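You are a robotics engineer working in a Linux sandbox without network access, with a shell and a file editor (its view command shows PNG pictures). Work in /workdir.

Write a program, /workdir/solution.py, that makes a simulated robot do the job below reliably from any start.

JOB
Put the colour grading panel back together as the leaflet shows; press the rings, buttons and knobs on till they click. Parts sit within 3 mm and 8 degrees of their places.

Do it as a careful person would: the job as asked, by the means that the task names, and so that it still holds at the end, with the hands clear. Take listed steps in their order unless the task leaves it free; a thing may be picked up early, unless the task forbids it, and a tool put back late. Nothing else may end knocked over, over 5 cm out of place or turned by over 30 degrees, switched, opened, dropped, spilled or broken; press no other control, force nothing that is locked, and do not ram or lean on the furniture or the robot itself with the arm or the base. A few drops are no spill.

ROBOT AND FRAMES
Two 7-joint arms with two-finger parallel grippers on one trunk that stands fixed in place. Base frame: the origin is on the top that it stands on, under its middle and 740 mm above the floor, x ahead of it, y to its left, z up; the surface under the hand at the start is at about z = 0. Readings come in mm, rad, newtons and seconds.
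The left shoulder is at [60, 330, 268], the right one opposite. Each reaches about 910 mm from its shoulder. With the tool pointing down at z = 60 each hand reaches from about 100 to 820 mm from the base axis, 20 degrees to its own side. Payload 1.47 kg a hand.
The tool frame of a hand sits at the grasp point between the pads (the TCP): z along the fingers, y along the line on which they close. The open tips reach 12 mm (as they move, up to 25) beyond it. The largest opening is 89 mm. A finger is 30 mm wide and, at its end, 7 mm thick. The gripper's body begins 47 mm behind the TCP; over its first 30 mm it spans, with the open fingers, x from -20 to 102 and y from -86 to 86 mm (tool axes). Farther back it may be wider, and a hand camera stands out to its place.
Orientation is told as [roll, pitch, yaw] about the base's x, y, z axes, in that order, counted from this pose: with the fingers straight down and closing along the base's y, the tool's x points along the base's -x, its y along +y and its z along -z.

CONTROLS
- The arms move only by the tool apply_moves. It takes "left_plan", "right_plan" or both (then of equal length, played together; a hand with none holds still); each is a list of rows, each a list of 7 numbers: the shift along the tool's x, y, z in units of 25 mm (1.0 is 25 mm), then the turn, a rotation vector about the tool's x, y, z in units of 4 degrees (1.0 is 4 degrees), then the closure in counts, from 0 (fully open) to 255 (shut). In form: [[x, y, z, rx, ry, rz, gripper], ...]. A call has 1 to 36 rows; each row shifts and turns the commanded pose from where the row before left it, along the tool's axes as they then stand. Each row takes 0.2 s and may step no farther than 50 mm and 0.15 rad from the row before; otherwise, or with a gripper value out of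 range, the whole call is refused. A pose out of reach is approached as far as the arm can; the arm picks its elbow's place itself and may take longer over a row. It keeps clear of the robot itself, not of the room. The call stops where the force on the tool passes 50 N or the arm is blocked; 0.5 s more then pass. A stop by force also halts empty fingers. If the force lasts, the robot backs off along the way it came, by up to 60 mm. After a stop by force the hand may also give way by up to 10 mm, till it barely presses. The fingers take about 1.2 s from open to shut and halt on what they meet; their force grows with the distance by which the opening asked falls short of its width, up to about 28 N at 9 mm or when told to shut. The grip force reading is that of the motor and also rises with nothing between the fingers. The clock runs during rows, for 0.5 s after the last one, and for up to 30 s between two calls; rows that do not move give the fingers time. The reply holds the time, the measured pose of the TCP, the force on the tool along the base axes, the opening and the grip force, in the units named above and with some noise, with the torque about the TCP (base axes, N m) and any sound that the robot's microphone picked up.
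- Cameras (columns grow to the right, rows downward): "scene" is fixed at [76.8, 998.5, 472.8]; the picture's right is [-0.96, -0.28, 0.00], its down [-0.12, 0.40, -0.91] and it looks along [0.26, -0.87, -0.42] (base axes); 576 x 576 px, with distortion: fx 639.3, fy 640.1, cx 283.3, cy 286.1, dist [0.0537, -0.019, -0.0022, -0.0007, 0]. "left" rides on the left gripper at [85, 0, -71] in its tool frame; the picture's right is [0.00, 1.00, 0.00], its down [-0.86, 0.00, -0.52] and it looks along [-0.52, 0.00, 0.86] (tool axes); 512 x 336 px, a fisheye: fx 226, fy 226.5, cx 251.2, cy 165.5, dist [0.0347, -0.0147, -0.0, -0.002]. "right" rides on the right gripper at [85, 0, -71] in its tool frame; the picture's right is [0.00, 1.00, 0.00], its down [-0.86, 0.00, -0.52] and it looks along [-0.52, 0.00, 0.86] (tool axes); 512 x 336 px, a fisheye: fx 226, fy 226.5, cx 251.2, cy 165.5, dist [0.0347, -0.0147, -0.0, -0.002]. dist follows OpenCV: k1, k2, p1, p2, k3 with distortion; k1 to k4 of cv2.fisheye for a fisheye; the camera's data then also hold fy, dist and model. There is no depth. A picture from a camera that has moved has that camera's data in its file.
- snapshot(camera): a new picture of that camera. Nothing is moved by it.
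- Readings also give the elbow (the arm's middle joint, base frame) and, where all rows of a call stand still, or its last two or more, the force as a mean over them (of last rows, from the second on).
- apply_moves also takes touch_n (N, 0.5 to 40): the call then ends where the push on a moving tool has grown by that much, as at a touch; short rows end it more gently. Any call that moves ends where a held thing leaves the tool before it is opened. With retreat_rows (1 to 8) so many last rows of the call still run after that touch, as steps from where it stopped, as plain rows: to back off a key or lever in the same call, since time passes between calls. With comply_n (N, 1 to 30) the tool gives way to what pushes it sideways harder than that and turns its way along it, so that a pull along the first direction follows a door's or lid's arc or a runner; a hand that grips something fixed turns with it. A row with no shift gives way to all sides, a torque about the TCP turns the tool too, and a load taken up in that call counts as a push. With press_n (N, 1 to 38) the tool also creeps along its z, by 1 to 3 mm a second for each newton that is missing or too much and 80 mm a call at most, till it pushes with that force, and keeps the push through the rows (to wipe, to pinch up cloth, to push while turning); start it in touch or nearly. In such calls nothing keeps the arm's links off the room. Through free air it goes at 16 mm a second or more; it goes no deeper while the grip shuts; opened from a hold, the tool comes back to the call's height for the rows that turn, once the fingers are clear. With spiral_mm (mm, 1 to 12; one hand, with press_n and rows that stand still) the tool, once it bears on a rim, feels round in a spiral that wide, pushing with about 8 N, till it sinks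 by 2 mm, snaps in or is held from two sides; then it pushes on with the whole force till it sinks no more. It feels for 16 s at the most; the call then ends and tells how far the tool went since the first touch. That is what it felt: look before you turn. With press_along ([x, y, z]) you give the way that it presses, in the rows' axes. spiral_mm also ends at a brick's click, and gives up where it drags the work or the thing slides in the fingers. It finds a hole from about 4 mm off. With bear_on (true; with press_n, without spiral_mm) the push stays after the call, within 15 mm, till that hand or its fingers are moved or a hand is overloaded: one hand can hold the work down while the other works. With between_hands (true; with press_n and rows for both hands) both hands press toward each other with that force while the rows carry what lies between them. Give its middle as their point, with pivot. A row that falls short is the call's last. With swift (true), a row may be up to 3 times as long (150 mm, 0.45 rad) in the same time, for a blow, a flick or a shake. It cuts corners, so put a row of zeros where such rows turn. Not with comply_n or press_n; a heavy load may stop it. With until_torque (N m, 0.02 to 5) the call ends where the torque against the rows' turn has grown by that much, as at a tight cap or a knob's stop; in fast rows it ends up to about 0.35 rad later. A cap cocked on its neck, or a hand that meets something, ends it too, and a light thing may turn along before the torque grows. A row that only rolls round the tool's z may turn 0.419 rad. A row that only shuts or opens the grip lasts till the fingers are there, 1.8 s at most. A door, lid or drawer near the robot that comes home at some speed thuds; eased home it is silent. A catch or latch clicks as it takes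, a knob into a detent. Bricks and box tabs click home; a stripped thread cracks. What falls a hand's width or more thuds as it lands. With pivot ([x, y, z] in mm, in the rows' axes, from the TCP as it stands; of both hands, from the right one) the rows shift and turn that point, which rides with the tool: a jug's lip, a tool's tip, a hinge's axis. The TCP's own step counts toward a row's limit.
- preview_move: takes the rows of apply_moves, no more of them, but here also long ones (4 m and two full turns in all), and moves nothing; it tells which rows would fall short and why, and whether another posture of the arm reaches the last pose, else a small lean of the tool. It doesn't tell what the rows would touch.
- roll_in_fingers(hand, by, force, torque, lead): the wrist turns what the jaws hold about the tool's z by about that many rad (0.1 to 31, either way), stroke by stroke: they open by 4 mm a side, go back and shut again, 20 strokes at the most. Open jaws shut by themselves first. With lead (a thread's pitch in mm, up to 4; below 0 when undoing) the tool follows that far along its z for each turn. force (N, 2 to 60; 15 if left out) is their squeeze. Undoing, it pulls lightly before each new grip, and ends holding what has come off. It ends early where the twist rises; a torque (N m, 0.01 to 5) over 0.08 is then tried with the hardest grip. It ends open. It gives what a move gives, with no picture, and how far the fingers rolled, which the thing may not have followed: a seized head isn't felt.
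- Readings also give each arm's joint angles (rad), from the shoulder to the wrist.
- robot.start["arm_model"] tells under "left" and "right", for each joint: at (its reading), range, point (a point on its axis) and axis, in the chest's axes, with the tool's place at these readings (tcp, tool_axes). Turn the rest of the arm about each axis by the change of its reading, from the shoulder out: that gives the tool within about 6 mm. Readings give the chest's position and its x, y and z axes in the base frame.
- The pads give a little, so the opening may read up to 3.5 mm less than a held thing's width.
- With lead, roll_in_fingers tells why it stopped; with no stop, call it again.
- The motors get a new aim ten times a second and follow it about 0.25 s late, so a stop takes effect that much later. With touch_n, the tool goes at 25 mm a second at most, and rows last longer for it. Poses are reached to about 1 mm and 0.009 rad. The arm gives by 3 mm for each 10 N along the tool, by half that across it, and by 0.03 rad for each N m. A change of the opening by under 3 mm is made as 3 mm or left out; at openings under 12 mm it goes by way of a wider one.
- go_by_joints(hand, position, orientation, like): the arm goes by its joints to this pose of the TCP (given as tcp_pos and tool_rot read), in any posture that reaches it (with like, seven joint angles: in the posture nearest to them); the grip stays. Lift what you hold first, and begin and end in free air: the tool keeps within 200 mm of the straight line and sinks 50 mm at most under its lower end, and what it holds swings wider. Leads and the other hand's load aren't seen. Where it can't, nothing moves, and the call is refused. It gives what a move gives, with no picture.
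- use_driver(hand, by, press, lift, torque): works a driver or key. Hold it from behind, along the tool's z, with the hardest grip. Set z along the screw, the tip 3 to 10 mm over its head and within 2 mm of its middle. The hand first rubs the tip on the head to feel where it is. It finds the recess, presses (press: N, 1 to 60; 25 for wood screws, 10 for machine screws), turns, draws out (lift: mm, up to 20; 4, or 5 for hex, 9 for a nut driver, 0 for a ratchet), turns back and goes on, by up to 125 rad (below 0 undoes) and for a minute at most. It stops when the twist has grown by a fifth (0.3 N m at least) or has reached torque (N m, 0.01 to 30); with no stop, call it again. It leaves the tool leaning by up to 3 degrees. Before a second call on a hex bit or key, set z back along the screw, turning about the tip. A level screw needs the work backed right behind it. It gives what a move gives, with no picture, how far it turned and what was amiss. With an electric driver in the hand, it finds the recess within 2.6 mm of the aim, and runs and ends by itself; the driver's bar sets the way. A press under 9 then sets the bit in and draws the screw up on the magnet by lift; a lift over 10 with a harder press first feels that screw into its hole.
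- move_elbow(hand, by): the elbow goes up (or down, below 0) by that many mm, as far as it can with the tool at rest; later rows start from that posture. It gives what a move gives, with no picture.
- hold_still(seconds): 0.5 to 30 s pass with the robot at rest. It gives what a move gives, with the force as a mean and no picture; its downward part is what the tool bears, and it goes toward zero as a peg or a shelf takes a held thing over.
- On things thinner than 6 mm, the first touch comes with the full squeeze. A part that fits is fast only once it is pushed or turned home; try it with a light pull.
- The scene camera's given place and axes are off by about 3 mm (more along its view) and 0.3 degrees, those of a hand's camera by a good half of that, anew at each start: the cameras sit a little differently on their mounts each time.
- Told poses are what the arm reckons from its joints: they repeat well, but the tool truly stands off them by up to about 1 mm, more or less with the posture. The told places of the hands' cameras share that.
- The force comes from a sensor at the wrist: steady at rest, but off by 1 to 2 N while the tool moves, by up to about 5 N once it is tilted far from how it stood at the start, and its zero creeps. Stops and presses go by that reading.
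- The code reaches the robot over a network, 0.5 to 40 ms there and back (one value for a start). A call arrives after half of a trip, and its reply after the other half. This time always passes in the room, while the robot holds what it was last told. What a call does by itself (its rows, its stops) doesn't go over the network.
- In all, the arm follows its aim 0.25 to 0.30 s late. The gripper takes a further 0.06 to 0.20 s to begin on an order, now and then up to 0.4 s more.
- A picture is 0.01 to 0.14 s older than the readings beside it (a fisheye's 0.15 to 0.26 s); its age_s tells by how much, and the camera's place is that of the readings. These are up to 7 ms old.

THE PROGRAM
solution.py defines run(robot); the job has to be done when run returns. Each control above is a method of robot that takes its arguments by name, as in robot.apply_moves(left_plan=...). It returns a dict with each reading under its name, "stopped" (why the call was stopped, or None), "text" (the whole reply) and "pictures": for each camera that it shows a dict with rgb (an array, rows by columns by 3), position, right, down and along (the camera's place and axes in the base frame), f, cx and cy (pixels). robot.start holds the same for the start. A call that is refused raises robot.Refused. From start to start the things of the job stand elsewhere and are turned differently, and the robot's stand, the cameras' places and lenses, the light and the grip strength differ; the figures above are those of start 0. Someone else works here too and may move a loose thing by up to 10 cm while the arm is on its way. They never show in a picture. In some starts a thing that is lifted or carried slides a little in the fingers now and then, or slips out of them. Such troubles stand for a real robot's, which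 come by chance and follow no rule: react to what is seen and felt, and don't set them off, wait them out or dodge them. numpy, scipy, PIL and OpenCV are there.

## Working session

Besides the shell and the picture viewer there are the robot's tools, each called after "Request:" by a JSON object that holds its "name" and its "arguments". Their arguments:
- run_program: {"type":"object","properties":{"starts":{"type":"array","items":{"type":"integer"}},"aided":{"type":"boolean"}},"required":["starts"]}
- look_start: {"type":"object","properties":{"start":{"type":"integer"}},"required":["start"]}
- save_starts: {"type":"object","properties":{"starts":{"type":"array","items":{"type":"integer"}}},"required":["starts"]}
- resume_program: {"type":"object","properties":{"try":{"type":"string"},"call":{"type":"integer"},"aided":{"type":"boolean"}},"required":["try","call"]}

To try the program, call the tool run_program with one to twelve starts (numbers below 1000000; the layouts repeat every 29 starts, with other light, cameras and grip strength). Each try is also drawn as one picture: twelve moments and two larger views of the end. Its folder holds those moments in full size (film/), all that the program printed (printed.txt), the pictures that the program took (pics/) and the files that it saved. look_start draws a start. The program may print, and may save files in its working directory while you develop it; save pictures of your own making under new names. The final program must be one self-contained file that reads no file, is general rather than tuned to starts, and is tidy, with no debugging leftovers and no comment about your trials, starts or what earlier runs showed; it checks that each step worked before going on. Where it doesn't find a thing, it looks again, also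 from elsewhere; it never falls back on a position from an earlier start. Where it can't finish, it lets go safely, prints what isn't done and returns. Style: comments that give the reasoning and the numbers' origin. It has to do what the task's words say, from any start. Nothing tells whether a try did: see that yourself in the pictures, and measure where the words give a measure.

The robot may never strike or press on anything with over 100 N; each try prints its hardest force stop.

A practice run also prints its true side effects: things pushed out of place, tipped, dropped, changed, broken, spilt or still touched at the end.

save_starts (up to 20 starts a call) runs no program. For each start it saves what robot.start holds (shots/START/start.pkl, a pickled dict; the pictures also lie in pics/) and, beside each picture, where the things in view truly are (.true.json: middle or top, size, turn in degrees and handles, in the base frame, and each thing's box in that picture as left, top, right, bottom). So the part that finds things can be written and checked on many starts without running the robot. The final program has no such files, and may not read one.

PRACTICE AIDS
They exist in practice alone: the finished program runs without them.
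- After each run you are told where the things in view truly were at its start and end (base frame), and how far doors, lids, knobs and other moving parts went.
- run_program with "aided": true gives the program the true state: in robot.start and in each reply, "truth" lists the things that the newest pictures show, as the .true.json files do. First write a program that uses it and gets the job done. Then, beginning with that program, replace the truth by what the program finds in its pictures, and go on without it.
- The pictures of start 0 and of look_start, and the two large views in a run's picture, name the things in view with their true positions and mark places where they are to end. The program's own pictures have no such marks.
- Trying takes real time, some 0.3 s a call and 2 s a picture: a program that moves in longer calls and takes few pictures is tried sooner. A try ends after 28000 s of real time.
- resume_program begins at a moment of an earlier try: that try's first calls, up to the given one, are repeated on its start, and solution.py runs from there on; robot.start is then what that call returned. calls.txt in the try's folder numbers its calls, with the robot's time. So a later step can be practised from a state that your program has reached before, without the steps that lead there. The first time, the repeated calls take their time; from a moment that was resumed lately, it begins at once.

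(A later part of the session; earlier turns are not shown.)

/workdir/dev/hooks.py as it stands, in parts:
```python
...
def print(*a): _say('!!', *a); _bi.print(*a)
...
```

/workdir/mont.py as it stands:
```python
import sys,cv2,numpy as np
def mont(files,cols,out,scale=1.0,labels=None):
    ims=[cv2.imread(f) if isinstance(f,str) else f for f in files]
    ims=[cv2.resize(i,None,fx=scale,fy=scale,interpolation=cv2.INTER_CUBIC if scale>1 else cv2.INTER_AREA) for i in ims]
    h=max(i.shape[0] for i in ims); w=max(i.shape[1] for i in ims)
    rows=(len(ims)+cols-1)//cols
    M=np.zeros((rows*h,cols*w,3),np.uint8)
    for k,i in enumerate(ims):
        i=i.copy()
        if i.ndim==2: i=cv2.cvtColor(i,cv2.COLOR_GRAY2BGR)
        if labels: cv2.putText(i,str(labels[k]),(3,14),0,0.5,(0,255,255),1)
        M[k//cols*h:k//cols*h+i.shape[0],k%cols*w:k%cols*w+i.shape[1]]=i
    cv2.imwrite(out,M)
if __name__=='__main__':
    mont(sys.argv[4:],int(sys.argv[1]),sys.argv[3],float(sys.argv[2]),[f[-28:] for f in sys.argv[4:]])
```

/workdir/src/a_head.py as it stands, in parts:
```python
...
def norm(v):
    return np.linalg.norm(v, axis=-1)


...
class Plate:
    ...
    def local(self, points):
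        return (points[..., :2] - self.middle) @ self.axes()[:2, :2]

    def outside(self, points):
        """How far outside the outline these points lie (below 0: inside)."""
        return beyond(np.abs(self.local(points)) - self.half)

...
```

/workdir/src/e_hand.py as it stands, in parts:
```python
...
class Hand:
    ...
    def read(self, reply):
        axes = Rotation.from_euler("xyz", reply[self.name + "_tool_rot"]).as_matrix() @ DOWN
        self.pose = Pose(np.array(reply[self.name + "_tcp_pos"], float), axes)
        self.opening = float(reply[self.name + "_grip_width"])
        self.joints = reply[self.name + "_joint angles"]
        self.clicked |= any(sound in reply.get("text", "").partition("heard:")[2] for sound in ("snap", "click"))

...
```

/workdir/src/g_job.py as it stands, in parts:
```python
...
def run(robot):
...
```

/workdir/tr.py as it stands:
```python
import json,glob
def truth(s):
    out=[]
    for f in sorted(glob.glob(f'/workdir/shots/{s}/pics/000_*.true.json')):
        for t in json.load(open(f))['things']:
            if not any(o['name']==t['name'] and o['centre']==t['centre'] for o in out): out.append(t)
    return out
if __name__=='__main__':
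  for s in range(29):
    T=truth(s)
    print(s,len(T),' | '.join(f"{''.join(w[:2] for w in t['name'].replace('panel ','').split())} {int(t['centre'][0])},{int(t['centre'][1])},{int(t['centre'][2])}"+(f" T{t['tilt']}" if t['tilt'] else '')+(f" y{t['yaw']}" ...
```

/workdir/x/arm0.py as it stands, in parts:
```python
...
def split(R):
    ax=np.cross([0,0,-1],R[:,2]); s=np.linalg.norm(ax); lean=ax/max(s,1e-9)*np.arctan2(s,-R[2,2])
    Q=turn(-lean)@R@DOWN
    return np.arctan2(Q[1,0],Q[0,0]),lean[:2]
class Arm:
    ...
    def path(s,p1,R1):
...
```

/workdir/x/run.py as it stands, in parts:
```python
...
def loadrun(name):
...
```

```bash
cd /workdir && cat x/lgi.py; cat x/run.py; head -c 3000 runs/024_start49/log.txt
```

```text
exec(open('/workdir/x/run.py').read())
name,t0,t1=sys.argv[1],float(sys.argv[2]),float(sys.argv[3]); only=sys.argv[4] if len(sys.argv)>4 else ''
for l in open(f'/workdir/runs/{name}/log.txt'):
    m=re.match(r'\[ *([\d.]+) #(\d+)\]',l)
    if m and t0<=float(m[1])<=t1 and not any(s in l for s in ('shows','] go ','unwind','sight','] held','recover')) and not l.rstrip().endswith('None') or 0:
        l=re.sub(r'\s+',' ',l); l=re.sub(r'\([\d.]+s\)| sh0.00 ld0 pr0.00|stopped in row \d+ \(\w+ hand\): |silver |; the commanded.*?(?=heard|$)| hand would fall short','',l)
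        if 'loose:' in l: l=l[:l.index('loose:')+6]+' '.join(x for x in re.findall(r'<.*?>',l) if only in x)
        l=l.replace('the force on the tool changed by as much as was asked','TOUCH')
        print(l[:210])
import sys,glob,pickle,os,time
sys.path.insert(0,'/workdir')
from mont import mont
from tr import truth
for f in sorted(glob.glob('/workdir/src/[a-z]_*.py')): exec(compile(open(f).read(),f,'exec'))
def loadrun(name):
    log=pickle.load(open(f'/workdir/runs/{name}/log.pkl','rb')); cams={'left':Camera(),'right':Camera()}; V=[]; room=None
    for d in log:
        if 'room' in d:
            m,p,l=d['room']; room=Room(Plate(*m,MAT_HALF,MAT_TOP),Plate(*p,PANEL_HALF,PANEL_TOP),Leaflet(*l),[Seat(k,c,uv) for k in KIT for c,uv in zip(KIT[k],SEATS[k])])
            for h in cams: cams[h].mount[:],cams[h].gains[:]=d['cams'][h]
        elif 'rgb' in d:
            v=View(d,d['tcp'],d['R'],d['width'],cams[d['hand']]); v.hand=d['hand']; v.call=d['call']; v.held=d['held'] and Part(*d['held']); v.d=d; V.append(v)
    return V,room
def at(V,call): return min(V,key=lambda v:abs(v.call-call))
def bgr(v): return np.ascontiguousarray(v.rgb[...,::-1].astype(np.uint8))
class FakeRobot:
    def __init__(s,j=0.0):
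        s.start={}
        for h,y in (('left',400),('right',-400)):
            s.start.update({h+'_tcp_pos':[330,y,120],h+'_tool_rot':[0,0,np.pi],h+'_grip_width':88,h+'_joint angles':[0,0,0,0,0,0,j]})
def F(p):
    y,l=yaw_and_lean(p.axes); return f"<{p.point.round(1)} y{np.degrees(y):.0f} l{np.degrees(norm(l)):.0f}>"
import re
def loose_from(name,n=0):
    f=f'/workdir/runs/{name}/log.txt'; f=f if os.path.exists(f) else f.replace('log.txt','printed.txt')
    l=[l for l in open(f) if 'loose:' in l][n]; out=[]
    for c,k,m,t,sh,pr in re.findall(r'<(\w+) (\w+) \[(.*?)\] T(\d+) sh(\S+) ld\S+ pr([-\d.]+)>',l):
        p=Part(k,c,np.array(m.split(),float),turn([np.radians(int(t)),0,0])); p.share=float(sh); p.promise=float(pr); out.append(p)
    return out
def P(p): return p and f"<{p.colour[:3]} {p.kind[:3]} {p.middle.round(1)} T{np.degrees(p.tilt()):.0f} sh{p.share:.2f} ld{p.lead:.0f} pr{p.promise:.2f}>"
def lg(name,a,b,w=230,skip=('shows','] go ')):
    for l in open(f'/workdir/runs/{name}/log.txt'):
        m=re.match(r'\[ *([\d.]+) #(\d+)\]',l)
        if m and a<=int(m[2])<=b and not any(s in l for s in skip):
            l=re.sub(r'\s+',' ',l); l=re.sub(r'\([\d.]+s\)| sh0.00 ld0 pr0.00|stopped in row \d+ \(\w+ hand\): ','',l); print(l[:w])
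[  40.7 #24] go right -> <[353.9 -84.5 130. ] y-66 l0> [0.7, -0.1, 0.0, 2.5, 0.0, 0.8, -1.3] (0.0s)
[  44.9 #27] go right -> <[300.7 -32.2 130. ] y157 l0> [0.5, -0.1, 0.3, 2.5, 0.1, 0.8, 1.2] (0.0s)
[  48.9 #30] go right -> <[ 514.1 -249.4  150. ] y-83 l0> [0.3, 0.1, -0.1, 2.2, 0.0, 0.9, -1.5] (0.0s)
[  50.3 #33] go right -> <[ 513.8 -159.4  150. ] y-83 l0> [0.4, 0.1, -0.0, 2.1, 0.0, 0.9, -1.3] (0.0s)
[  57.0 #37] unwind right <[ 260. -520.  260.] y136 l0> -> True [-0.6, -0.7, -0.2, 2.6, -0.1, 1.3, 0.1] (0.0s)
[  60.8 #39] go left -> <[301.1 -60.3 130. ] y-165 l0> [-0.1, 0.2, 1.1, 2.2, -0.3, 0.8, 1.5] (0.0s)
[  70.3 #43] go left -> <[361.1 -16.1 130. ] y58 l0> [0.6, 0.1, 0.2, 2.2, -0.0, 0.8, -1.3] (0.0s)
[  70.3 #44] loose: <silver ring [269.5 284.5  16.8] T0 sh0.50 ld173 pr1.40> <silver ring [426.9 304.5  16.8] T0 sh0.45 ld131 pr1.35> <silver knob [ 446.7 -278.9   18.8] T0 sh0.40 ld9 pr1.30> <silver knob [ 512.7 -332.3   18.8] T0 sh0.39 ld8 pr1.27> <silver knob [ 496.9 -374.6   18.8] T0 sh0.36 ld9 pr1.26> <silver ring [359.7 194.9  16.8] T0 sh0.43 ld125 pr1.20> <blue knob [ 360.4 -450.9   18.8] T0 sh0.45 ld7 pr1.18> <orange ball [253.1 170.6  32.3] T0 sh0.46 ld109 pr1.17> <white ball [444.  194.6  32.3] T0 sh0.48 ld104 pr1.16> <red knob [ 381.8 -301.1   18.8] T0 sh0.36 ld9 pr1.16> <yellow button [ 249.9 -428.    16.3] T0 sh0.34 ld18 pr1.15> <red button [ 193.3 -460.    16.3] T0 sh0.32 ld12 pr1.07> <green knob [ 230.2 -489.9   10. ] T90 sh0.35 ld1 pr1.04> <teal ball [359.1 285.1  32.3] T0 sh0.47 ld97 pr0.98> <green button [ 300.6 -354.6   16.3] T0 sh0.23 ld13 pr0.96> <white button [ 313.5 -294.6   16.3] T0 sh0.27 ld9 pr0.95> <white button [ 211.5 -340.8   16.3] T0 sh0.21 ld5 pr0.82> <silver knob [545.1 678.5  10. ] T90 sh0.04 ld1 pr0.40>
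[  70.3 #44] mat [359.7 -50.4] panel [339.6 -50.2] 270.0 leaf [558.   8.] stands [[253.0, 171.0, 32.0], [444.0, 195.0, 32.0], [359.0, 285.0, 32.0], [278.0, 194.0, 25.0]] ['t', 'w', 'o', 's', 's', 's', 'w', 'y', 'r', 'g', 'w', 's', 's', 'r', 'g', 'b', 's']
[  84.7 #46] go left -> <[298.8 242.3  95. ] y57 l0> [0.4, -0.6, -0.0, 3.0, -0.0, 0.7, -1.8] (0.0s)
[  84.7 #47] examine left <orange ball [253.1 170.6  32.3] T0 sh0.46 ld109 pr1.17> -> <orange ball [253.6 171.7  32.3] T0 sh0.58 ld125 pr1.17> (0.1s)
[  86.2 #49] go left -> <grasp <[253.6 171.7  51.4] y43 l0> w44.0 o57.0 dTrue> [0.6, -0.6, 0.1, 3.0, 0.1, 0.7, -1.7] (0.0s)
[  89.2 #52]   call left {'touch_n': 4.5} [253.4, 172.4, 51.2] F [0.2, 0.0, 0.1] w 56.6 None
[  92.3 #54] pick left <orange ball [253.6 171.7  32.3] T0 sh0.58 ld125 pr1.17> <seat orange ball 114> -> <grasp <[253.6 171.7  51.4] y43 l0> w44.0 o57.0 dTrue> (0.2s)
[  98.9 #57] INJECT orange ball 22 37 [219.8 -93.6 110.3]
[ 101.6 #58] !! orange ball: the orange ball has slipped out of the fingers
[ 106.8 #59] recover left <seat orange ball 114> -> None (0.0s)
[ 110.7 #61] go right -> <[ 138.3 -117.4  150. ] y-164 l0> [0.5, -1.0, 0.7, 2.9, 0.6, 1.2, 0.4] (0.0s)
[ 110.7 #62] shows <seat silver ring -11
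```

```bash
cd /workdir && cat > x/t40.py <<'EOF'
exec(open('/workdir/x/run.py').read())
for d in sorted(glob.glob('/workdir/runs/%s_start*'%sys.argv[1])):
    name=os.path.basename(d); V,room=loadrun(name)
    L=open(d+'/log.txt').read().split('\n')
    for i,l in enumerate(L):
        m=re.match(r'\[ *([\d.]+) #(\d+)\] INJECT (\w+) ball (\d+) (\d+) \[(.*)\]',l)
        if not m: continue
        p=np.array(m[6].split(),float); call=int(m[2]); col=m[3]
        nxt=None
        for v in V:
            if v.call>call:
                t=[t for t in (v.d['truth'] or []) if col in t['name'] and 'ball' in t['name']]
                if t: nxt=np.array(t[0]['centre']); break
        print(name[4:],col,m[4],m[5],p.round(),'mat %.0f panel %.0f'%(room.mat.outside(p),room.panel.outside(p)),'uv',room.panel.local(p).round(),'->',nxt if nxt is None else (nxt.round(),'d %.0f'%norm((nxt-p)[:2])))
EOF
python3 x/t40.py 024; python3 x/t40.py 017
```

```text
start45 orange 21 37 [161.  66. 109.] mat -21 panel 29 uv [  34. -129.] -> (array([157., 114.,  32.]), 'd 49')
start45 white 19 33 [330. 120. 110.] mat -150 panel -60 uv [-20.  40.] -> (array([379., 142.,  66.]), 'd 54')
start45 teal 36 39 [243. 214.  94.] mat -103 panel -53 uv [-114.  -47.] -> (array([244., 215.,  42.]), 'd 2')
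start46 orange 28 38 [267.  14. 111.] mat -78 panel -27 uv [ 86. -73.] -> (array([47., 78., 22.]), 'd 229')
start46 white 14 35 [445. 158. 126.] mat -85 panel 5 uv [-59. 105.] -> (array([467., 196.,  32.]), 'd 44')
start46 teal 8 29 [423. 324. 112.] mat -107 panel 50 uv [-225.   83.] -> (array([408., 362.,  32.]), 'd 41')
start47 orange 11 36 [189. 174. 111.] mat 1 panel 51 uv [ -74. -151.] -> (array([173., 233.,  29.]), 'd 61')
start47 white 30 34 [294.  99.  93.] mat -105 panel -55 uv [  1. -45.] -> (array([295., 101.,  42.]), 'd 2')
start47 teal 22 29 [294. 214. 110.] mat -104 panel -54 uv [-114.  -46.] -> (array([341., 229.,  66.]), 'd 49')
start49 orange 22 37 [220. -94. 110.] mat -30 panel 20 uv [  43. -120.] -> (array([199., -65.,  32.]), 'd 35')
start49 white 4 34 [463. 124. 125.] mat -67 panel 23 uv [-174.  123.] -> (array([445., 195.,  33.]), 'd 73')
start49 teal 11 29 [231. 190. 110.] mat -42 panel 66 uv [-240. -109.] -> (array([-691.,  -85., -718.]), 'd 962')
start50 orange 34 38 [ 290. -113.   93.] mat -105 panel -53 uv [114. -47.] -> (array([ 291., -113.,   42.]), 'd 1')
start50 white 3 34 [460. 189. 126.] mat -68 panel 25 uv [-188.  122.] -> (array([405., 263.,  32.]), 'd 92')
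start50 teal 9 31 [424. 222. 111.] mat -105 panel 45 uv [-220.   85.] -> (array([405., 269.,  32.]), 'd 51')
start51 orange 6 37 [166.  65. 125.] mat 23 panel 74 uv [ -15. -174.] -> (array([-2118.,    -7.,  -718.]), 'd 2286')
start51 white 19 34 [392.  75. 125.] mat -138 panel -49 uv [-25.  51.] -> (array([439., 102.,  66.]), 'd 55')
start51 teal 3 25 [177. 204. 109.] mat 13 panel 63 uv [-154. -163.] -> (array([196., 201.,  32.]), 'd 19')
start52 orange 3 36 [183. 159. 110.] mat 6 panel 57 uv [-160. -157.] -> (array([202., 201.,  32.]), 'd 46')
start52 white 30 33 [294.   0.  94.] mat -104 panel -53 uv [ -0. -47.] -> (array([294.,   1.,  42.]), 'd 1')
start52 teal 27 31 [292. 114.  94.] mat -102 panel -52 uv [-114.  -48.] -> (array([295., 116.,  42.]), 'd 4')
start53 orange 4 32 [162. 182. 110.] mat 27 panel 77 uv [ -81. -177.] -> (array([-1117.,    10.,  -718.]), 'd 1291')
start53 white 4 34 [462. 276. 126.] mat -68 panel 22 uv [-174.  122.] -> (array([554., 334.,  22.]), 'd 109')
start53 teal 14 29 [388. 256. 111.] mat -141 panel -20 uv [-155.   49.] -> (array([428., 307.,  32.]), 'd 64')
start61 teal 5 47 [337. 370. 124.] mat -147 panel 113 uv [288.  13.] -> (array([311., 377.,  32.]), 'd 27')
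start61 white 3 29 [495. 305. 110.] mat -35 panel 36 uv [ 195. -130.] -> (array([375., 383.,  32.]), 'd 143')
start61 orange 17 39 [264. 116. 109.] mat -75 panel 31 uv [ 52. 131.] -> (array([202., 126.,  32.]), 'd 63')
start67 teal 3 44 [256. 429. 111.] mat -114 panel 113 uv [288.  71.] -> (array([229., 480.,  32.]), 'd 58')
start67 white 9 29 [305. 284. 110.] mat -166 panel -37 uv [138.  39.] -> (array([175., 725.,  22.]), 'd 460')
start67 orange 14 31 [306. 348. 111.] mat -166 panel 27 uv [202.  30.] -> (array([252., 354.,  32.]), 'd 55')
start68 teal 13 50 [302. 367. 110.] mat -113 panel 27 uv [157. 127.] -> (array([312., 401.,  32.]), 'd 35')
start68 white 20 35 [517. 250. 126.] mat -13 panel -1 uv [ 66. -99.] -> (array([547., 255.,  24.]), 'd 31')
start68 orange 14 43 [351. 465. 110.] mat -155 panel 85 uv [260.  90.] -> (array([ -158., -1422.,  -718.]), 'd 1955')
start69 teal 5 41 [374. 357. 111.] mat -155 panel 124 uv [ 38. 224.] -> (array([377., 401.,  32.]), 'd 44')
start69 orange 11 33 [415. 274. 110.] mat -115 panel 42 uv [ 79. 142.] -> (array([393., 314.,  32.]), 'd 45')
start69 white 7 33 [340. 300. 110.] mat -151 panel 67 uv [  5. 167.] -> (array([584., 597.,  22.]), 'd 384')
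start1 teal 3 14 [247. 134. 110.] mat -58 panel -8 uv [-134.  -92.] -> (array([197., 155.,  32.]), 'd 55')
start1 white 4 26 [401. 175. 111.] mat -129 panel -0 uv [-175.   62.] -> (array([391., 349.,  32.]), 'd 174')
start1 orange 8 34 [281. 125. 126.] mat -91 panel -41 uv [-125.  -59.] -> (array([288., 163.,  66.]), 'd 39')
start10 orange 13 35 [338. 364. 110.] mat -148 panel -7 uv [158.  93.] -> (array([283., 366.,  32.]), 'd 55')
start10 white 20 31 [456. 223. 126.] mat -74 panel -60 uv [ 31. -40.] -> (array([461., 251.,  66.]), 'd 29')
start10 teal 6 41 [379. 433. 110.] mat -151 panel 57 uv [232.  59.] -> (array([563., 681.,  22.]), 'd 309')
start12 teal 20 23 [302. 198.  93.] mat -112 panel -55 uv [-114.  -45.] -> (array([300., 199.,  42.]), 'd 2')
start12 white 9 29 [382. 225. 111.] mat -148 panel -38 uv [-137.   36.] -> (array([394., 307.,  32.]), 'd 83')
start12 orange 8 26 [254. 106. 110.] mat -64 panel -2 uv [-24. -98.] -> (array([226., 147.,  32.]), 'd 50')
start15 teal 8 23 [322. 413. 110.] mat -132 panel 38 uv [-213.  -18.] -> (array([349., 496.,  32.]), 'd 87')
start15 white 12 26 [345. 281. 110.] mat -155 panel -94 uv [-81.   5.] -> (array([389., 353.,  66.]), 'd 84')
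start15 orange 8 37 [296. 337. 125.] mat -106 panel -38 uv [-137.  -44.] -> (array([-34., 846.,  22.]), 'd 607')
start16 teal 7 24 [294. 314. 110.] mat -155 panel 39 uv [-214.    5.] -> (array([366., 399.,  32.]), 'd 111')
start16 white 9 26 [314. 217. 110.] mat -165 panel -58 uv [-117.   25.] -> (array([343., 261.,  66.]), 'd 52')
start16 orange 5 39 [235. 264. 124.] mat -96 panel -12 uv [-163.  -54.] -> (array([220., 297.,  32.]), 'd 36')
start19 white 9 20 [366.  33. 110.] mat -164 panel -17 uv [-32. -83.] -> (array([393.,  73.,  32.]), 'd 48')
start19 teal 4 23 [390. 158. 110.] mat -140 panel 106 uv [ -65. -206.] -> (array([385., 207.,  32.]), 'd 49')
start19 orange 11 17 [224. -14. 102.] mat -34 panel -53 uv [113. -47.] -> (array([236., 383.,  22.]), 'd 397')
start22 teal 2 15 [237. 218. 110.] mat -48 panel 3 uv [-168. -103.] -> (array([191., 255.,  32.]), 'd 60')
start22 white 14 26 [330. 108. 110.] mat -140 panel -90 uv [-58. -10.] -> (array([324., 134.,  66.]), 'd 27')
start22 orange 5 25 [226.  53. 111.] mat -36 panel 14 uv [  -4. -114.] -> (array([208.,  84.,  32.]), 'd 36')
start23 teal 5 23 [336. 249. 110.] mat -146 panel 74 uv [-249.   -5.] -> (array([330., 305.,  32.]), 'd 56')
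start23 white 6 26 [387. 151. 110.] mat -143 panel -24 uv [-151.   47.] -> (array([413., 197.,  32.]), 'd 53')
start23 orange 16 34 [265.   8. 126.] mat -76 panel -25 uv [ -8. -75.] -> (array([257.,  50.,  66.]), 'd 42')
start3 orange 16 35 [280. 215. 124.] mat -89 panel -3 uv [147.  97.] -> (array([225., 222.,  32.]), 'd 55')
start3 white 20 25 [447.  99.  93.] mat -83 panel -55 uv [ -0. -45.] -> (array([ 245., -284.,   32.]), 'd 433')
start3 teal 7 47 [381. 346. 126.] mat -148 panel 80 uv [255. -27.] -> (array([390., 435.,  32.]), 'd 90')
start4 teal 17 23 [309. 251. 101.] mat -120 panel -54 uv [-114.  -46.] -> (array([317., 380.,  32.]), 'd 130')
start4 white 11 26 [363. 236. 111.] mat -166 panel -79 uv [-96.   8.] -> (array([386., 285.,  66.]), 'd 54')
start4 orange 7 37 [292. 294. 125.] mat -103 panel -17 uv [-158.  -61.] -> (array([296., 334.,  32.]), 'd 40')
start5 white 19 37 [367.  78. 125.] mat -163 panel -56 uv [17. 44.] -> (array([403., 328.,  32.]), 'd 253')
start5 teal 8 34 [312. 231. 126.] mat -121 panel 78 uv [-75. 178.] -> (array([-866., 1485., -718.]), 'd 1720')
start5 orange 27 39 [413.   8. 109.] mat -117 panel -87 uv [ 79. -13.] -> (array([ 155., -354.,   22.]), 'd 445')
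start9 orange 7 25 [273. 256. 111.] mat -135 panel -27 uv [114.  73.] -> (array([219., 253.,  32.]), 'd 54')
start9 white 4 23 [398. 317. 126.] mat -82 panel -14 uv [161. -57.] -> (array([365., 422.,  32.]), 'd 110')
start9 teal 13 46 [301. 326. 126.] mat -162 panel 6 uv [181.  37.] -> (array([161., 360.,  32.]), 'd 144')
```

```bash
cd /workdir && cat src/c_fit.py
```

```text
# ---------------------------------------------------------------- fitting a part to pictures
# A white button on the grey table differs from it by its edges alone, so all parts are found by
# laying their edges over the pictures, in every pose in which they can rest.
BINS = 12       # directions of an edge, 15 degrees each
NEUTRAL = 0.3   # an edge weaker than this counts against a pose


def polygon_edges(points, face, pieces, printed):
    """Rows of (point, tangent, the normals of the two faces that meet there, length) round a
    level outline that runs anticlockwise."""
    rows = []
    for a, b in zip(points, np.roll(points, -1, 0)):
        wall = face if printed else unit(np.cross(b - a, UP))
        for t in (np.arange(pieces) + 0.5) / pieces:
            rows.append(np.r_[a + (b - a) * t, unit(b - a), face, wall, norm(b - a) / pieces])
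    return rows


def regular(sides, half_width, z, phase=0.0):
    """The corners of a regular polygon whose sides lie half_width from its middle."""
    angles = phase + (2 * np.arange(sides) + 1) * np.pi / sides
    return np.array([level(a) * half_width / np.cos(np.pi / sides) + UP * z for a in angles])


def model_edges(kind, colour):
    wide, high = SIZE[kind]
    sides, pieces = {"button": (4, 5), "knob": (20, 1), "ring": (32, 1)}[kind]
    rows = [row for s in (1, -1) for row in polygon_edges(regular(sides, wide, s * high), s * UP, pieces, False)]
    if kind == "ring":
        rows += polygon_edges(regular(24, RING_BORE, high), UP, 1, True)
        rows += polygon_edges(regular(24, POSTS["ring"][0], -high), -UP, 1, True)
    elif kind == "knob":
        rows += polygon_edges(regular(8, 3.2, -high), -UP, 1, True)
    else:
        for a in np.arange(4) * np.pi / 2:
            rows += [np.r_[(level(a) + level(a + np.pi / 2)) * wide + UP * z, UP, level(a), level(a + np.pi / 2), 4]
                     for z in (-4, 0, 4)]
        rows += polygon_edges(regular(4, 4.3, -high), -UP, 2, True)
        # The printed signs: a square, a diamond, a dot and a cross.
        cross = np.vstack([np.array([[5, -1.3, high], [5, 1.3, high], [1.3, 1.3, high]]) @ turn(UP * a).T
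                           for a in np.arange(4) * np.pi / 2])
        sign = {"white": regular(4, 3.6, high), "yellow": regular(4, 3.2, high, np.pi / 4),
                "red": regular(8, 4.4, high), "green": cross}[colour]
        rows += polygon_edges(sign, UP, max(8 // len(sign), 1), True)
    return np.array(rows)


def visible_edges(kind, edges, middles, axes, eye):
    """For many poses at once: points on the part's edges, their tangents and their weights
    (the length that each stands for, 0 where it is hidden)."""
    wide, high = SIZE[kind]
    sight = unit(eye - middles)
    if kind == "ball":
        across = unit(np.cross(sight, [1.0, 0, 0]))[:, None]
        other = np.cross(sight[:, None], across)
        angles = (np.arange(32) * np.pi / 16)[:, None]
        # The outline of a near ball is a smaller circle, in front of its middle.
        near = (wide / norm(eye - middles))[:, None, None]
        spokes = np.cos(angles) * across + np.sin(angles) * other
        points = middles[:, None] + wide * (np.sqrt(1 - near ** 2) * spokes + near * sight[:, None])
        return points, np.cross(sight[:, None], spokes), np.full(points.shape[:2], wide * np.pi / 16)
    points, tangents, first, second = (edges[:, i:i + 3] @ axes.transpose(0, 2, 1) for i in (0, 3, 6, 9))
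    points = points + middles[:, None]
    rays = unit(eye - points)
    facing = np.maximum((first * rays).sum(-1), (second * rays).sum(-1))
    weights = edges[:, 12] * np.clip(facing / 0.25, 0, 1)
    if kind != "button":
        axis = axes[:, None, :, 2]
        side = unit(np.cross(axis, sight[:, None])) * wide
        line = middles[:, None] + axis * np.linspace(-0.8, 0.8, 5)[:, None] * high
        points = np.concatenate([points, line + side, line - side], 1)
        tangents = np.concatenate([tangents, np.repeat(axis, 10, 1)], 1)
        weights = np.concatenate([weights, np.full((len(axes), 10), 0.4 * high)], 1)
    return points, tangents, weights


def edge_strengths(colours, seen, pixel):
    """How clearly an edge of each direction shows (0 to 1) in a patch in which a pixel of the
    picture covers this many cells. The cameras blur colour more than brightness, so each is
    taken at its own scale."""
    grey = colours @ np.float32([0.3, 0.59, 0.11])
    light = cv2.GaussianBlur(grey, (0, 0), 4 * pixel)[..., None] + 20
    angles = np.arange(BINS, dtype=np.float32)[:, None, None] * np.pi / BINS
    c, s = np.cos(angles), np.sin(angles)
    missing = 1.0
    for channels, fine, wide, least in ((grey, 0.65, 3.5, 0.006), (colours[..., ::2] - grey[..., None], 0.8, 6.0, 0.014)):
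        smooth = cv2.GaussianBlur(channels, (0, 0), fine * pixel)
        down, right = (np.atleast_3d(cv2.Sobel(smooth, cv2.CV_32F, dx, 1 - dx)) * np.float32(pixel / 8) / light
                       for dx in (0, 1))
        dd, rr, dr = (down * down).sum(-1), (right * right).sum(-1), (down * right).sum(-1)
        grain = np.sqrt(np.median((dd + rr)[seen])) if seen.any() else 1.0
        slopes = np.sqrt(np.maximum(dd * c * c + rr * s * s + 2 * dr * c * s, 0))
        # Shadows fall off slowly and edges quickly: what stands above the local mean is edge.
        broad = cv2.GaussianBlur(np.sqrt(dd + rr), (0, 0), wide * pixel)
        crest = cv2.dilate(np.sqrt(dd + rr), np.ones((2 * int(1.5 * fine * pixel + 0.5) + 1,) * 2, np.uint8))
        slopes = np.maximum(slopes - 0.6 * np.roll(slopes, BINS // 2, 0), 0)
        clear = np.maximum(crest - 0.7 * broad, 0) ** 2
        missing = missing * (1 - clear / (clear + max(2.2 * grain, least) ** 2) * (slopes / (crest + 1e-9)) ** 2)
    return (1 - missing).astype(np.float32)


class Patch:
    """The edges that one view shows on a plane through a part. frame holds the plane's axes."""
    STEP = 0.5

    def __init__(self, view, origin, frame, radius, cover=()):
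        self.origin, self.frame, self.eye = origin, frame, view.eye
        self.half = int(radius / self.STEP)
        points = grid(origin - (frame[:, 0] + frame[:, 1]) * self.half * self.STEP,
                      frame[:, 0] * self.STEP, frame[:, 1] * self.STEP, *[2 * self.half + 1] * 2)
        mask = view.clear.copy()
        for outline in cover:
            view.paint_out(mask, outline)
        colours, seen = view.sample(points, mask)
        distance = norm(self.eye - origin)
        slant = abs(unit(self.eye - origin) @ frame[:, 2])
        pixel = distance / view.focal[0] / np.sqrt(slant)
        strengths = edge_strengths(colours, seen, pixel / self.STEP)
        # The mat's rim runs straight through the whole patch; an edge along it tells nothing.
        lines = np.maximum(np.median(strengths, 1, keepdims=True), np.median(strengths, 2, keepdims=True))
        trust = cv2.erode(seen.astype(np.uint8), np.ones((5, 5), np.uint8)) * np.clip(1.3 - 3 * lines, 0, 1)
        self.trust = (trust * slant / max(pixel, 0.7)).astype(np.float32)
        self.gain = (strengths - NEUTRAL) * self.trust

    def cells(self, kind, edges, middles, axes):
        """Where the edges of these poses fall: direction bin, row, column, and their weights."""
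        points, tangents, weights = visible_edges(kind, edges, middles, axes, self.eye)
        eye = (self.eye - self.origin) @ self.frame
        rays, tangents = (points - self.eye) @ self.frame, tangents @ self.frame
        spots = (eye[:2] - rays[..., :2] * (eye[2] / rays[..., 2:])) / self.STEP + self.half
        flat = tangents[..., :2] - rays[..., :2] * (tangents[..., 2:] / rays[..., 2:])
        bins = np.rint(np.arctan2(-flat[..., 0], flat[..., 1]) * BINS / np.pi).astype(int) % BINS
        return bins, spots[..., 0], spots[..., 1], weights * np.minimum(norm(flat), 1)

    def read(self, layers, bins, rows, columns, weights):
        size = 2 * self.half + 1
        rows = np.clip(rows, 0, size - 1) + bins * size
        values = cv2.remap(layers.reshape(-1, size), columns.astype(np.float32), rows.astype(np.float32),
                           cv2.INTER_LINEAR)
        return (values * weights).sum(1)

    def soften(self, mm):
        """The gains, spread so that an edge this far off still scores."""
        reach = np.ones((2 * int(mm / self.STEP) + 1,) * 2, np.uint8)
        return np.array([cv2.GaussianBlur(cv2.dilate(layer, reach), (0, 0), mm / self.STEP) for layer in self.gain])


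def attitudes(kind, leaning):
    """The ways a part may stand, about 15 degrees apart: on its faces, and if leaning, all others."""
    if kind == "ball":
        return np.eye(3)[None]
    tilts = np.arange(0, 181, 15) if leaning else np.array([0, 90, 180])
    found = []
    # Nearly on its rim, a ring looks too much like a piece of the panel's or the mat's edge.
    for tilt in np.radians(tilts[np.abs(tilts - 90) > 15] if kind == "ring" and leaning else tilts):
        count = max(1, round(24 * np.sin(tilt)))
        square = kind == "button" and (leaning or count == 1)
        for toward, spin in itertools.product(np.arange(count) * 2 * np.pi / count, range(6 if square else 1)):
            found.append(turn(UP * toward) @ turn([0, tilt, 0]) @ turn(UP * spin * np.pi / 12))
    return np.array(found)


def unsteadiness(kind, axes):
    """The angle by which these poses are off resting on a face (or on a knob's side)."""
    up = np.abs(axes[:, 2, :])
    if kind == "ball":
        return np.zeros(len(axes))
    nearest = up.max(1) if kind == "button" else np.maximum(up[:, 2], norm(up[:, :2]))
    return np.arccos(np.minimum(nearest, 1))


def climb(judge, middles, axes, spreads, rng):
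    """Improves each pose by rounds of small random changes; spreads holds (mm, rad) per round."""
    count, tries = len(middles), 60
    for mm, rad in spreads:
        steps = rng.normal(size=(count, tries, 6)) * np.repeat([mm, rad], 3)
        steps[:, 0] = 0
        turns = Rotation.from_rotvec(steps[..., 3:].reshape(-1, 3)).as_matrix().reshape(count, tries, 3, 3)
        scores = judge((middles[:, None] + steps[..., :3]).reshape(-1, 3),
                       (turns @ axes[:, None]).reshape(-1, 3, 3)).reshape(count, tries)
        best = np.take_along_axis(steps, np.argsort(-scores)[:, :6, None], 1).mean(1)
        middles, axes = middles + best[:, :3], Rotation.from_rotvec(best[:, 3:]).as_matrix() @ axes
    return middles, axes


def refine(kind, edges, patches, middles, axes, prior):
    """Climbs from rough poses to the best near each. Returns middles, axes, scores, and the
    share of the greatest possible score that each reaches."""
    rng = np.random.default_rng(0)

    def scores(layers, m, a):
        return sum(p.read(layer, *p.cells(kind, edges, m, a)) for p, layer in zip(patches, layers))

    sharp = [p.gain for p in patches]
    for layers, spreads in (([p.soften(0.6) for p in patches], [(1.0, 0.09)] * 3 + [(0.6, 0.06)] * 2),
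                            (sharp, [(0.45, 0.045)] * 3 + [(0.25, 0.025)] * 3 + [(0.12, 0.012)] * 2)):
        middles, axes = climb(lambda m, a: scores(layers, m, a) + prior(m, a), middles, axes, spreads, rng)
    total = scores(sharp, middles, axes) + prior(middles, axes)
    return middles, axes, total, total / (scores([p.trust for p in patches], middles, axes) + 20)


def differ(kind, first, second):
    """Whether two poses are quite different ones, as far as a grip is concerned."""
    if norm(first[0] - second[0]) > 4:
        return True
    if kind == "ball":
        return False
    cosines = first[1].T @ second[1]
    return cosines[2, 2] < np.cos(0.3) or (kind == "button" and np.abs(cosines[0, :2]).max() < np.cos(0.25))


def fit_part(kind, colour, guess, slack, views, ground):
    """The pose in which a part within slack of guess fits the views best.
    ground is the Ground that it rests on."""
    wide, high = SIZE[kind]
    edges = None if kind == "ball" else model_edges(kind, colour)
    frame = ground.mat.axes()
    floors = ground.levels_near(guess, slack + wide + 3)
    origin = at_height(guess, np.mean(floors) + high)
    cover = ground.cover(floors[0] == PANEL_TOP)
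    patches = [Patch(view, origin, frame, slack + 1.6 * wide + 14, cover) for view in views]
    may_lean = len(floors) > 1 or ground.panel.outside(guess) < slack + wide

    # All attitudes at all places on a 1.5 mm grid. A shift of the part shifts its outline alike.
    all_axes = attitudes(kind, may_lean)
    cells = int(slack / 1.5)
    shifts = (np.moveaxis(np.indices((2 * cells + 1,) * 2), 0, -1) - cells) * 1.5 @ frame[:, :2].T
    windows = [sliding_window_view(np.pad(p.soften(0.8), ((0, 0), (3 * cells,) * 2, (3 * cells,) * 2)),
                                   (6 * cells + 1,) * 2, (1, 2))[..., ::3, ::3] for p in patches]
    rough = []
    for floor in floors:
        axes = all_axes if floor == floors[0] else all_axes[unsteadiness(kind, all_axes) < 0.01]
        middles = at_height(np.tile(guess[:2], (len(axes), 1)), floor + reach_along(kind, axes, UP))
        score = np.zeros((len(axes), *shifts.shape[:2]), np.float32)
        for patch, window in zip(patches, windows):
            bins, rows, columns, weights = patch.cells(kind, edges, middles, axes)
            rows, columns = (np.clip(np.rint(i).astype(int), 0, 2 * patch.half) for i in (rows, columns))
            for k in range(bins.shape[1]):
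                score += window[bins[:, k], rows[:, k], columns[:, k]] * weights[:, k, None, None].astype(np.float32)
        score = score.reshape(len(axes), -1)
        middles = middles + shifts.reshape(-1, 3)[score.argmax(1)]
        rough += zip(score.max(1) + 0.3 * ground.likelihood(kind, middles, axes, len(views)), middles, axes)

    starts = []
    for _, *pose in sorted(rough, key=lambda r: -r[0])[:150]:
        if len(starts) < (1 if kind == "ball" else 8) and all(differ(kind, pose, other) for other in starts):
            starts.append(pose)
    middles, axes, totals, shares = refine(kind, edges, patches, *map(np.array, zip(*starts)),
                                           lambda m, a: ground.likelihood(kind, m, a, len(views)))
    best = totals.argmax()
    rivals = [totals[i] for i in range(len(totals)) if differ(kind, (middles[best], axes[best]), (middles[i], axes[i]))]
    return ground.settle(Part(kind, colour, middles[best], np.eye(3) if kind == "ball" else axes[best], totals[best],
                              shares[best], totals[best] - max(rivals, default=0.0), list(views)))


class Ground:
    """What parts rest on or against: table, mat, panel and leaflet."""

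    def __init__(self, mat, panel, leaflet):
        self.mat, self.panel, self.leaflet = mat, panel, leaflet

    def height(self, points):
        return np.where(self.panel.outside(points) < 0, PANEL_TOP, np.where(self.mat.outside(points) < 0, MAT_TOP, 0.0))

    def levels_near(self, point, radius):
        """The heights, rising, of the surfaces on which something within radius may rest."""
        if self.panel.outside(point) < 0:
            return [PANEL_TOP]
        outside = self.mat.outside(point)
        return [0.0] * bool(outside > -radius) + [MAT_TOP] * bool(outside < radius)

    def cover(self, on_panel):
        """The outlines of what can hide a part or be taken for one: the leaflet and, for parts
        beside it, the panel."""
        tiles = [corners([u, v, MAT_TOP - PANEL_TOP], [u + PANEL_HALF[0] / 2, v + PANEL_HALF[1], 0])
                 for u in np.arange(-2, 2) * PANEL_HALF[0] / 2 for v in (-PANEL_HALF[1], 0) if not on_panel]
        return self.leaflet.outlines() + [self.panel.place(tile[:, :2], tile[:, 2]) for tile in tiles]

    def resting(self, kind, middles, axes):
        """For each pose: the height above its support, and its angle off standing flat (0 where
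        it may lean), under whichever way of resting suits it best."""
        low = middles[:, 2] - reach_along(kind, axes, UP)
        rim, wall, tilt = self.mat.outside(middles), self.panel.outside(middles), unsteadiness(kind, axes)
        # Nothing stays on the mat with its middle much beyond the rim, and a ball on the table
        # comes no nearer to it than 18 mm.
        gap = low - np.where(wall < 0, PANEL_TOP, np.where(rim < (12 if kind == "ball" else 4), MAT_TOP, 0.0))
        if kind == "ball":
            return gap, tilt, np.zeros(len(gap), bool)
        # Leaning on the mat's rim, a part has its foot on the table; leaning on the panel's side,
        # on the mat. On the panel it may be propped up by a stem.
        reach = SIZE[kind][0] + 7
        propped_gap = np.select([wall < 0, wall < reach], [np.minimum(gap, 0) + np.maximum(gap - 10, 0), gap], low)
        may_lean = ((rim > -1) & (rim < reach)) | (wall < reach)
        leans = may_lean & ((propped_gap / 0.8) ** 2 + 3 < (gap / 0.8) ** 2 + (tilt / 0.035) ** 2)
        return np.where(leans, propped_gap, gap), np.where(leans, 0, tilt), leans

    def likelihood(self, kind, middles, axes, weight):
        """0 for poses that rest flat, below 0 for those that lean, hover or sink in."""
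        gap, tilt, leans = self.resting(kind, middles, axes)
        return -0.6 * weight * (np.minimum((gap / 0.8) ** 2, 25) + np.minimum((tilt / 0.035) ** 2, 25) + 3 * leans)

    def settle(self, part):
        """Sets a fitted part exactly on its support. Pictures tell its distance least well, so it
        slides along the steepest line of sight."""
        gap, tilt, leans = (value[0] for value in self.resting(part.kind, part.middle[None], part.axes[None]))
        if not leans and 0 < tilt < 0.12:
            up = part.axes[2]
            if part.kind == "button" or abs(up[2]) > 0.7:
                face = np.eye(3)[np.abs(up).argmax()] * np.sign(up)
            else:
                face = unit(up * [1, 1, 0])
            part.axes = turn(swing(part.axes @ face, UP)) @ part.axes
            gap = self.resting(part.kind, part.middle[None], part.axes[None])[0][0]
        if abs(gap) < 5 or part.kind == "ball":
            sight = unit(max(part.views, key=lambda v: v.sharpness(part.middle)).eye - part.middle)
            part.middle = part.middle - sight * gap / sight[2]
        return part
```

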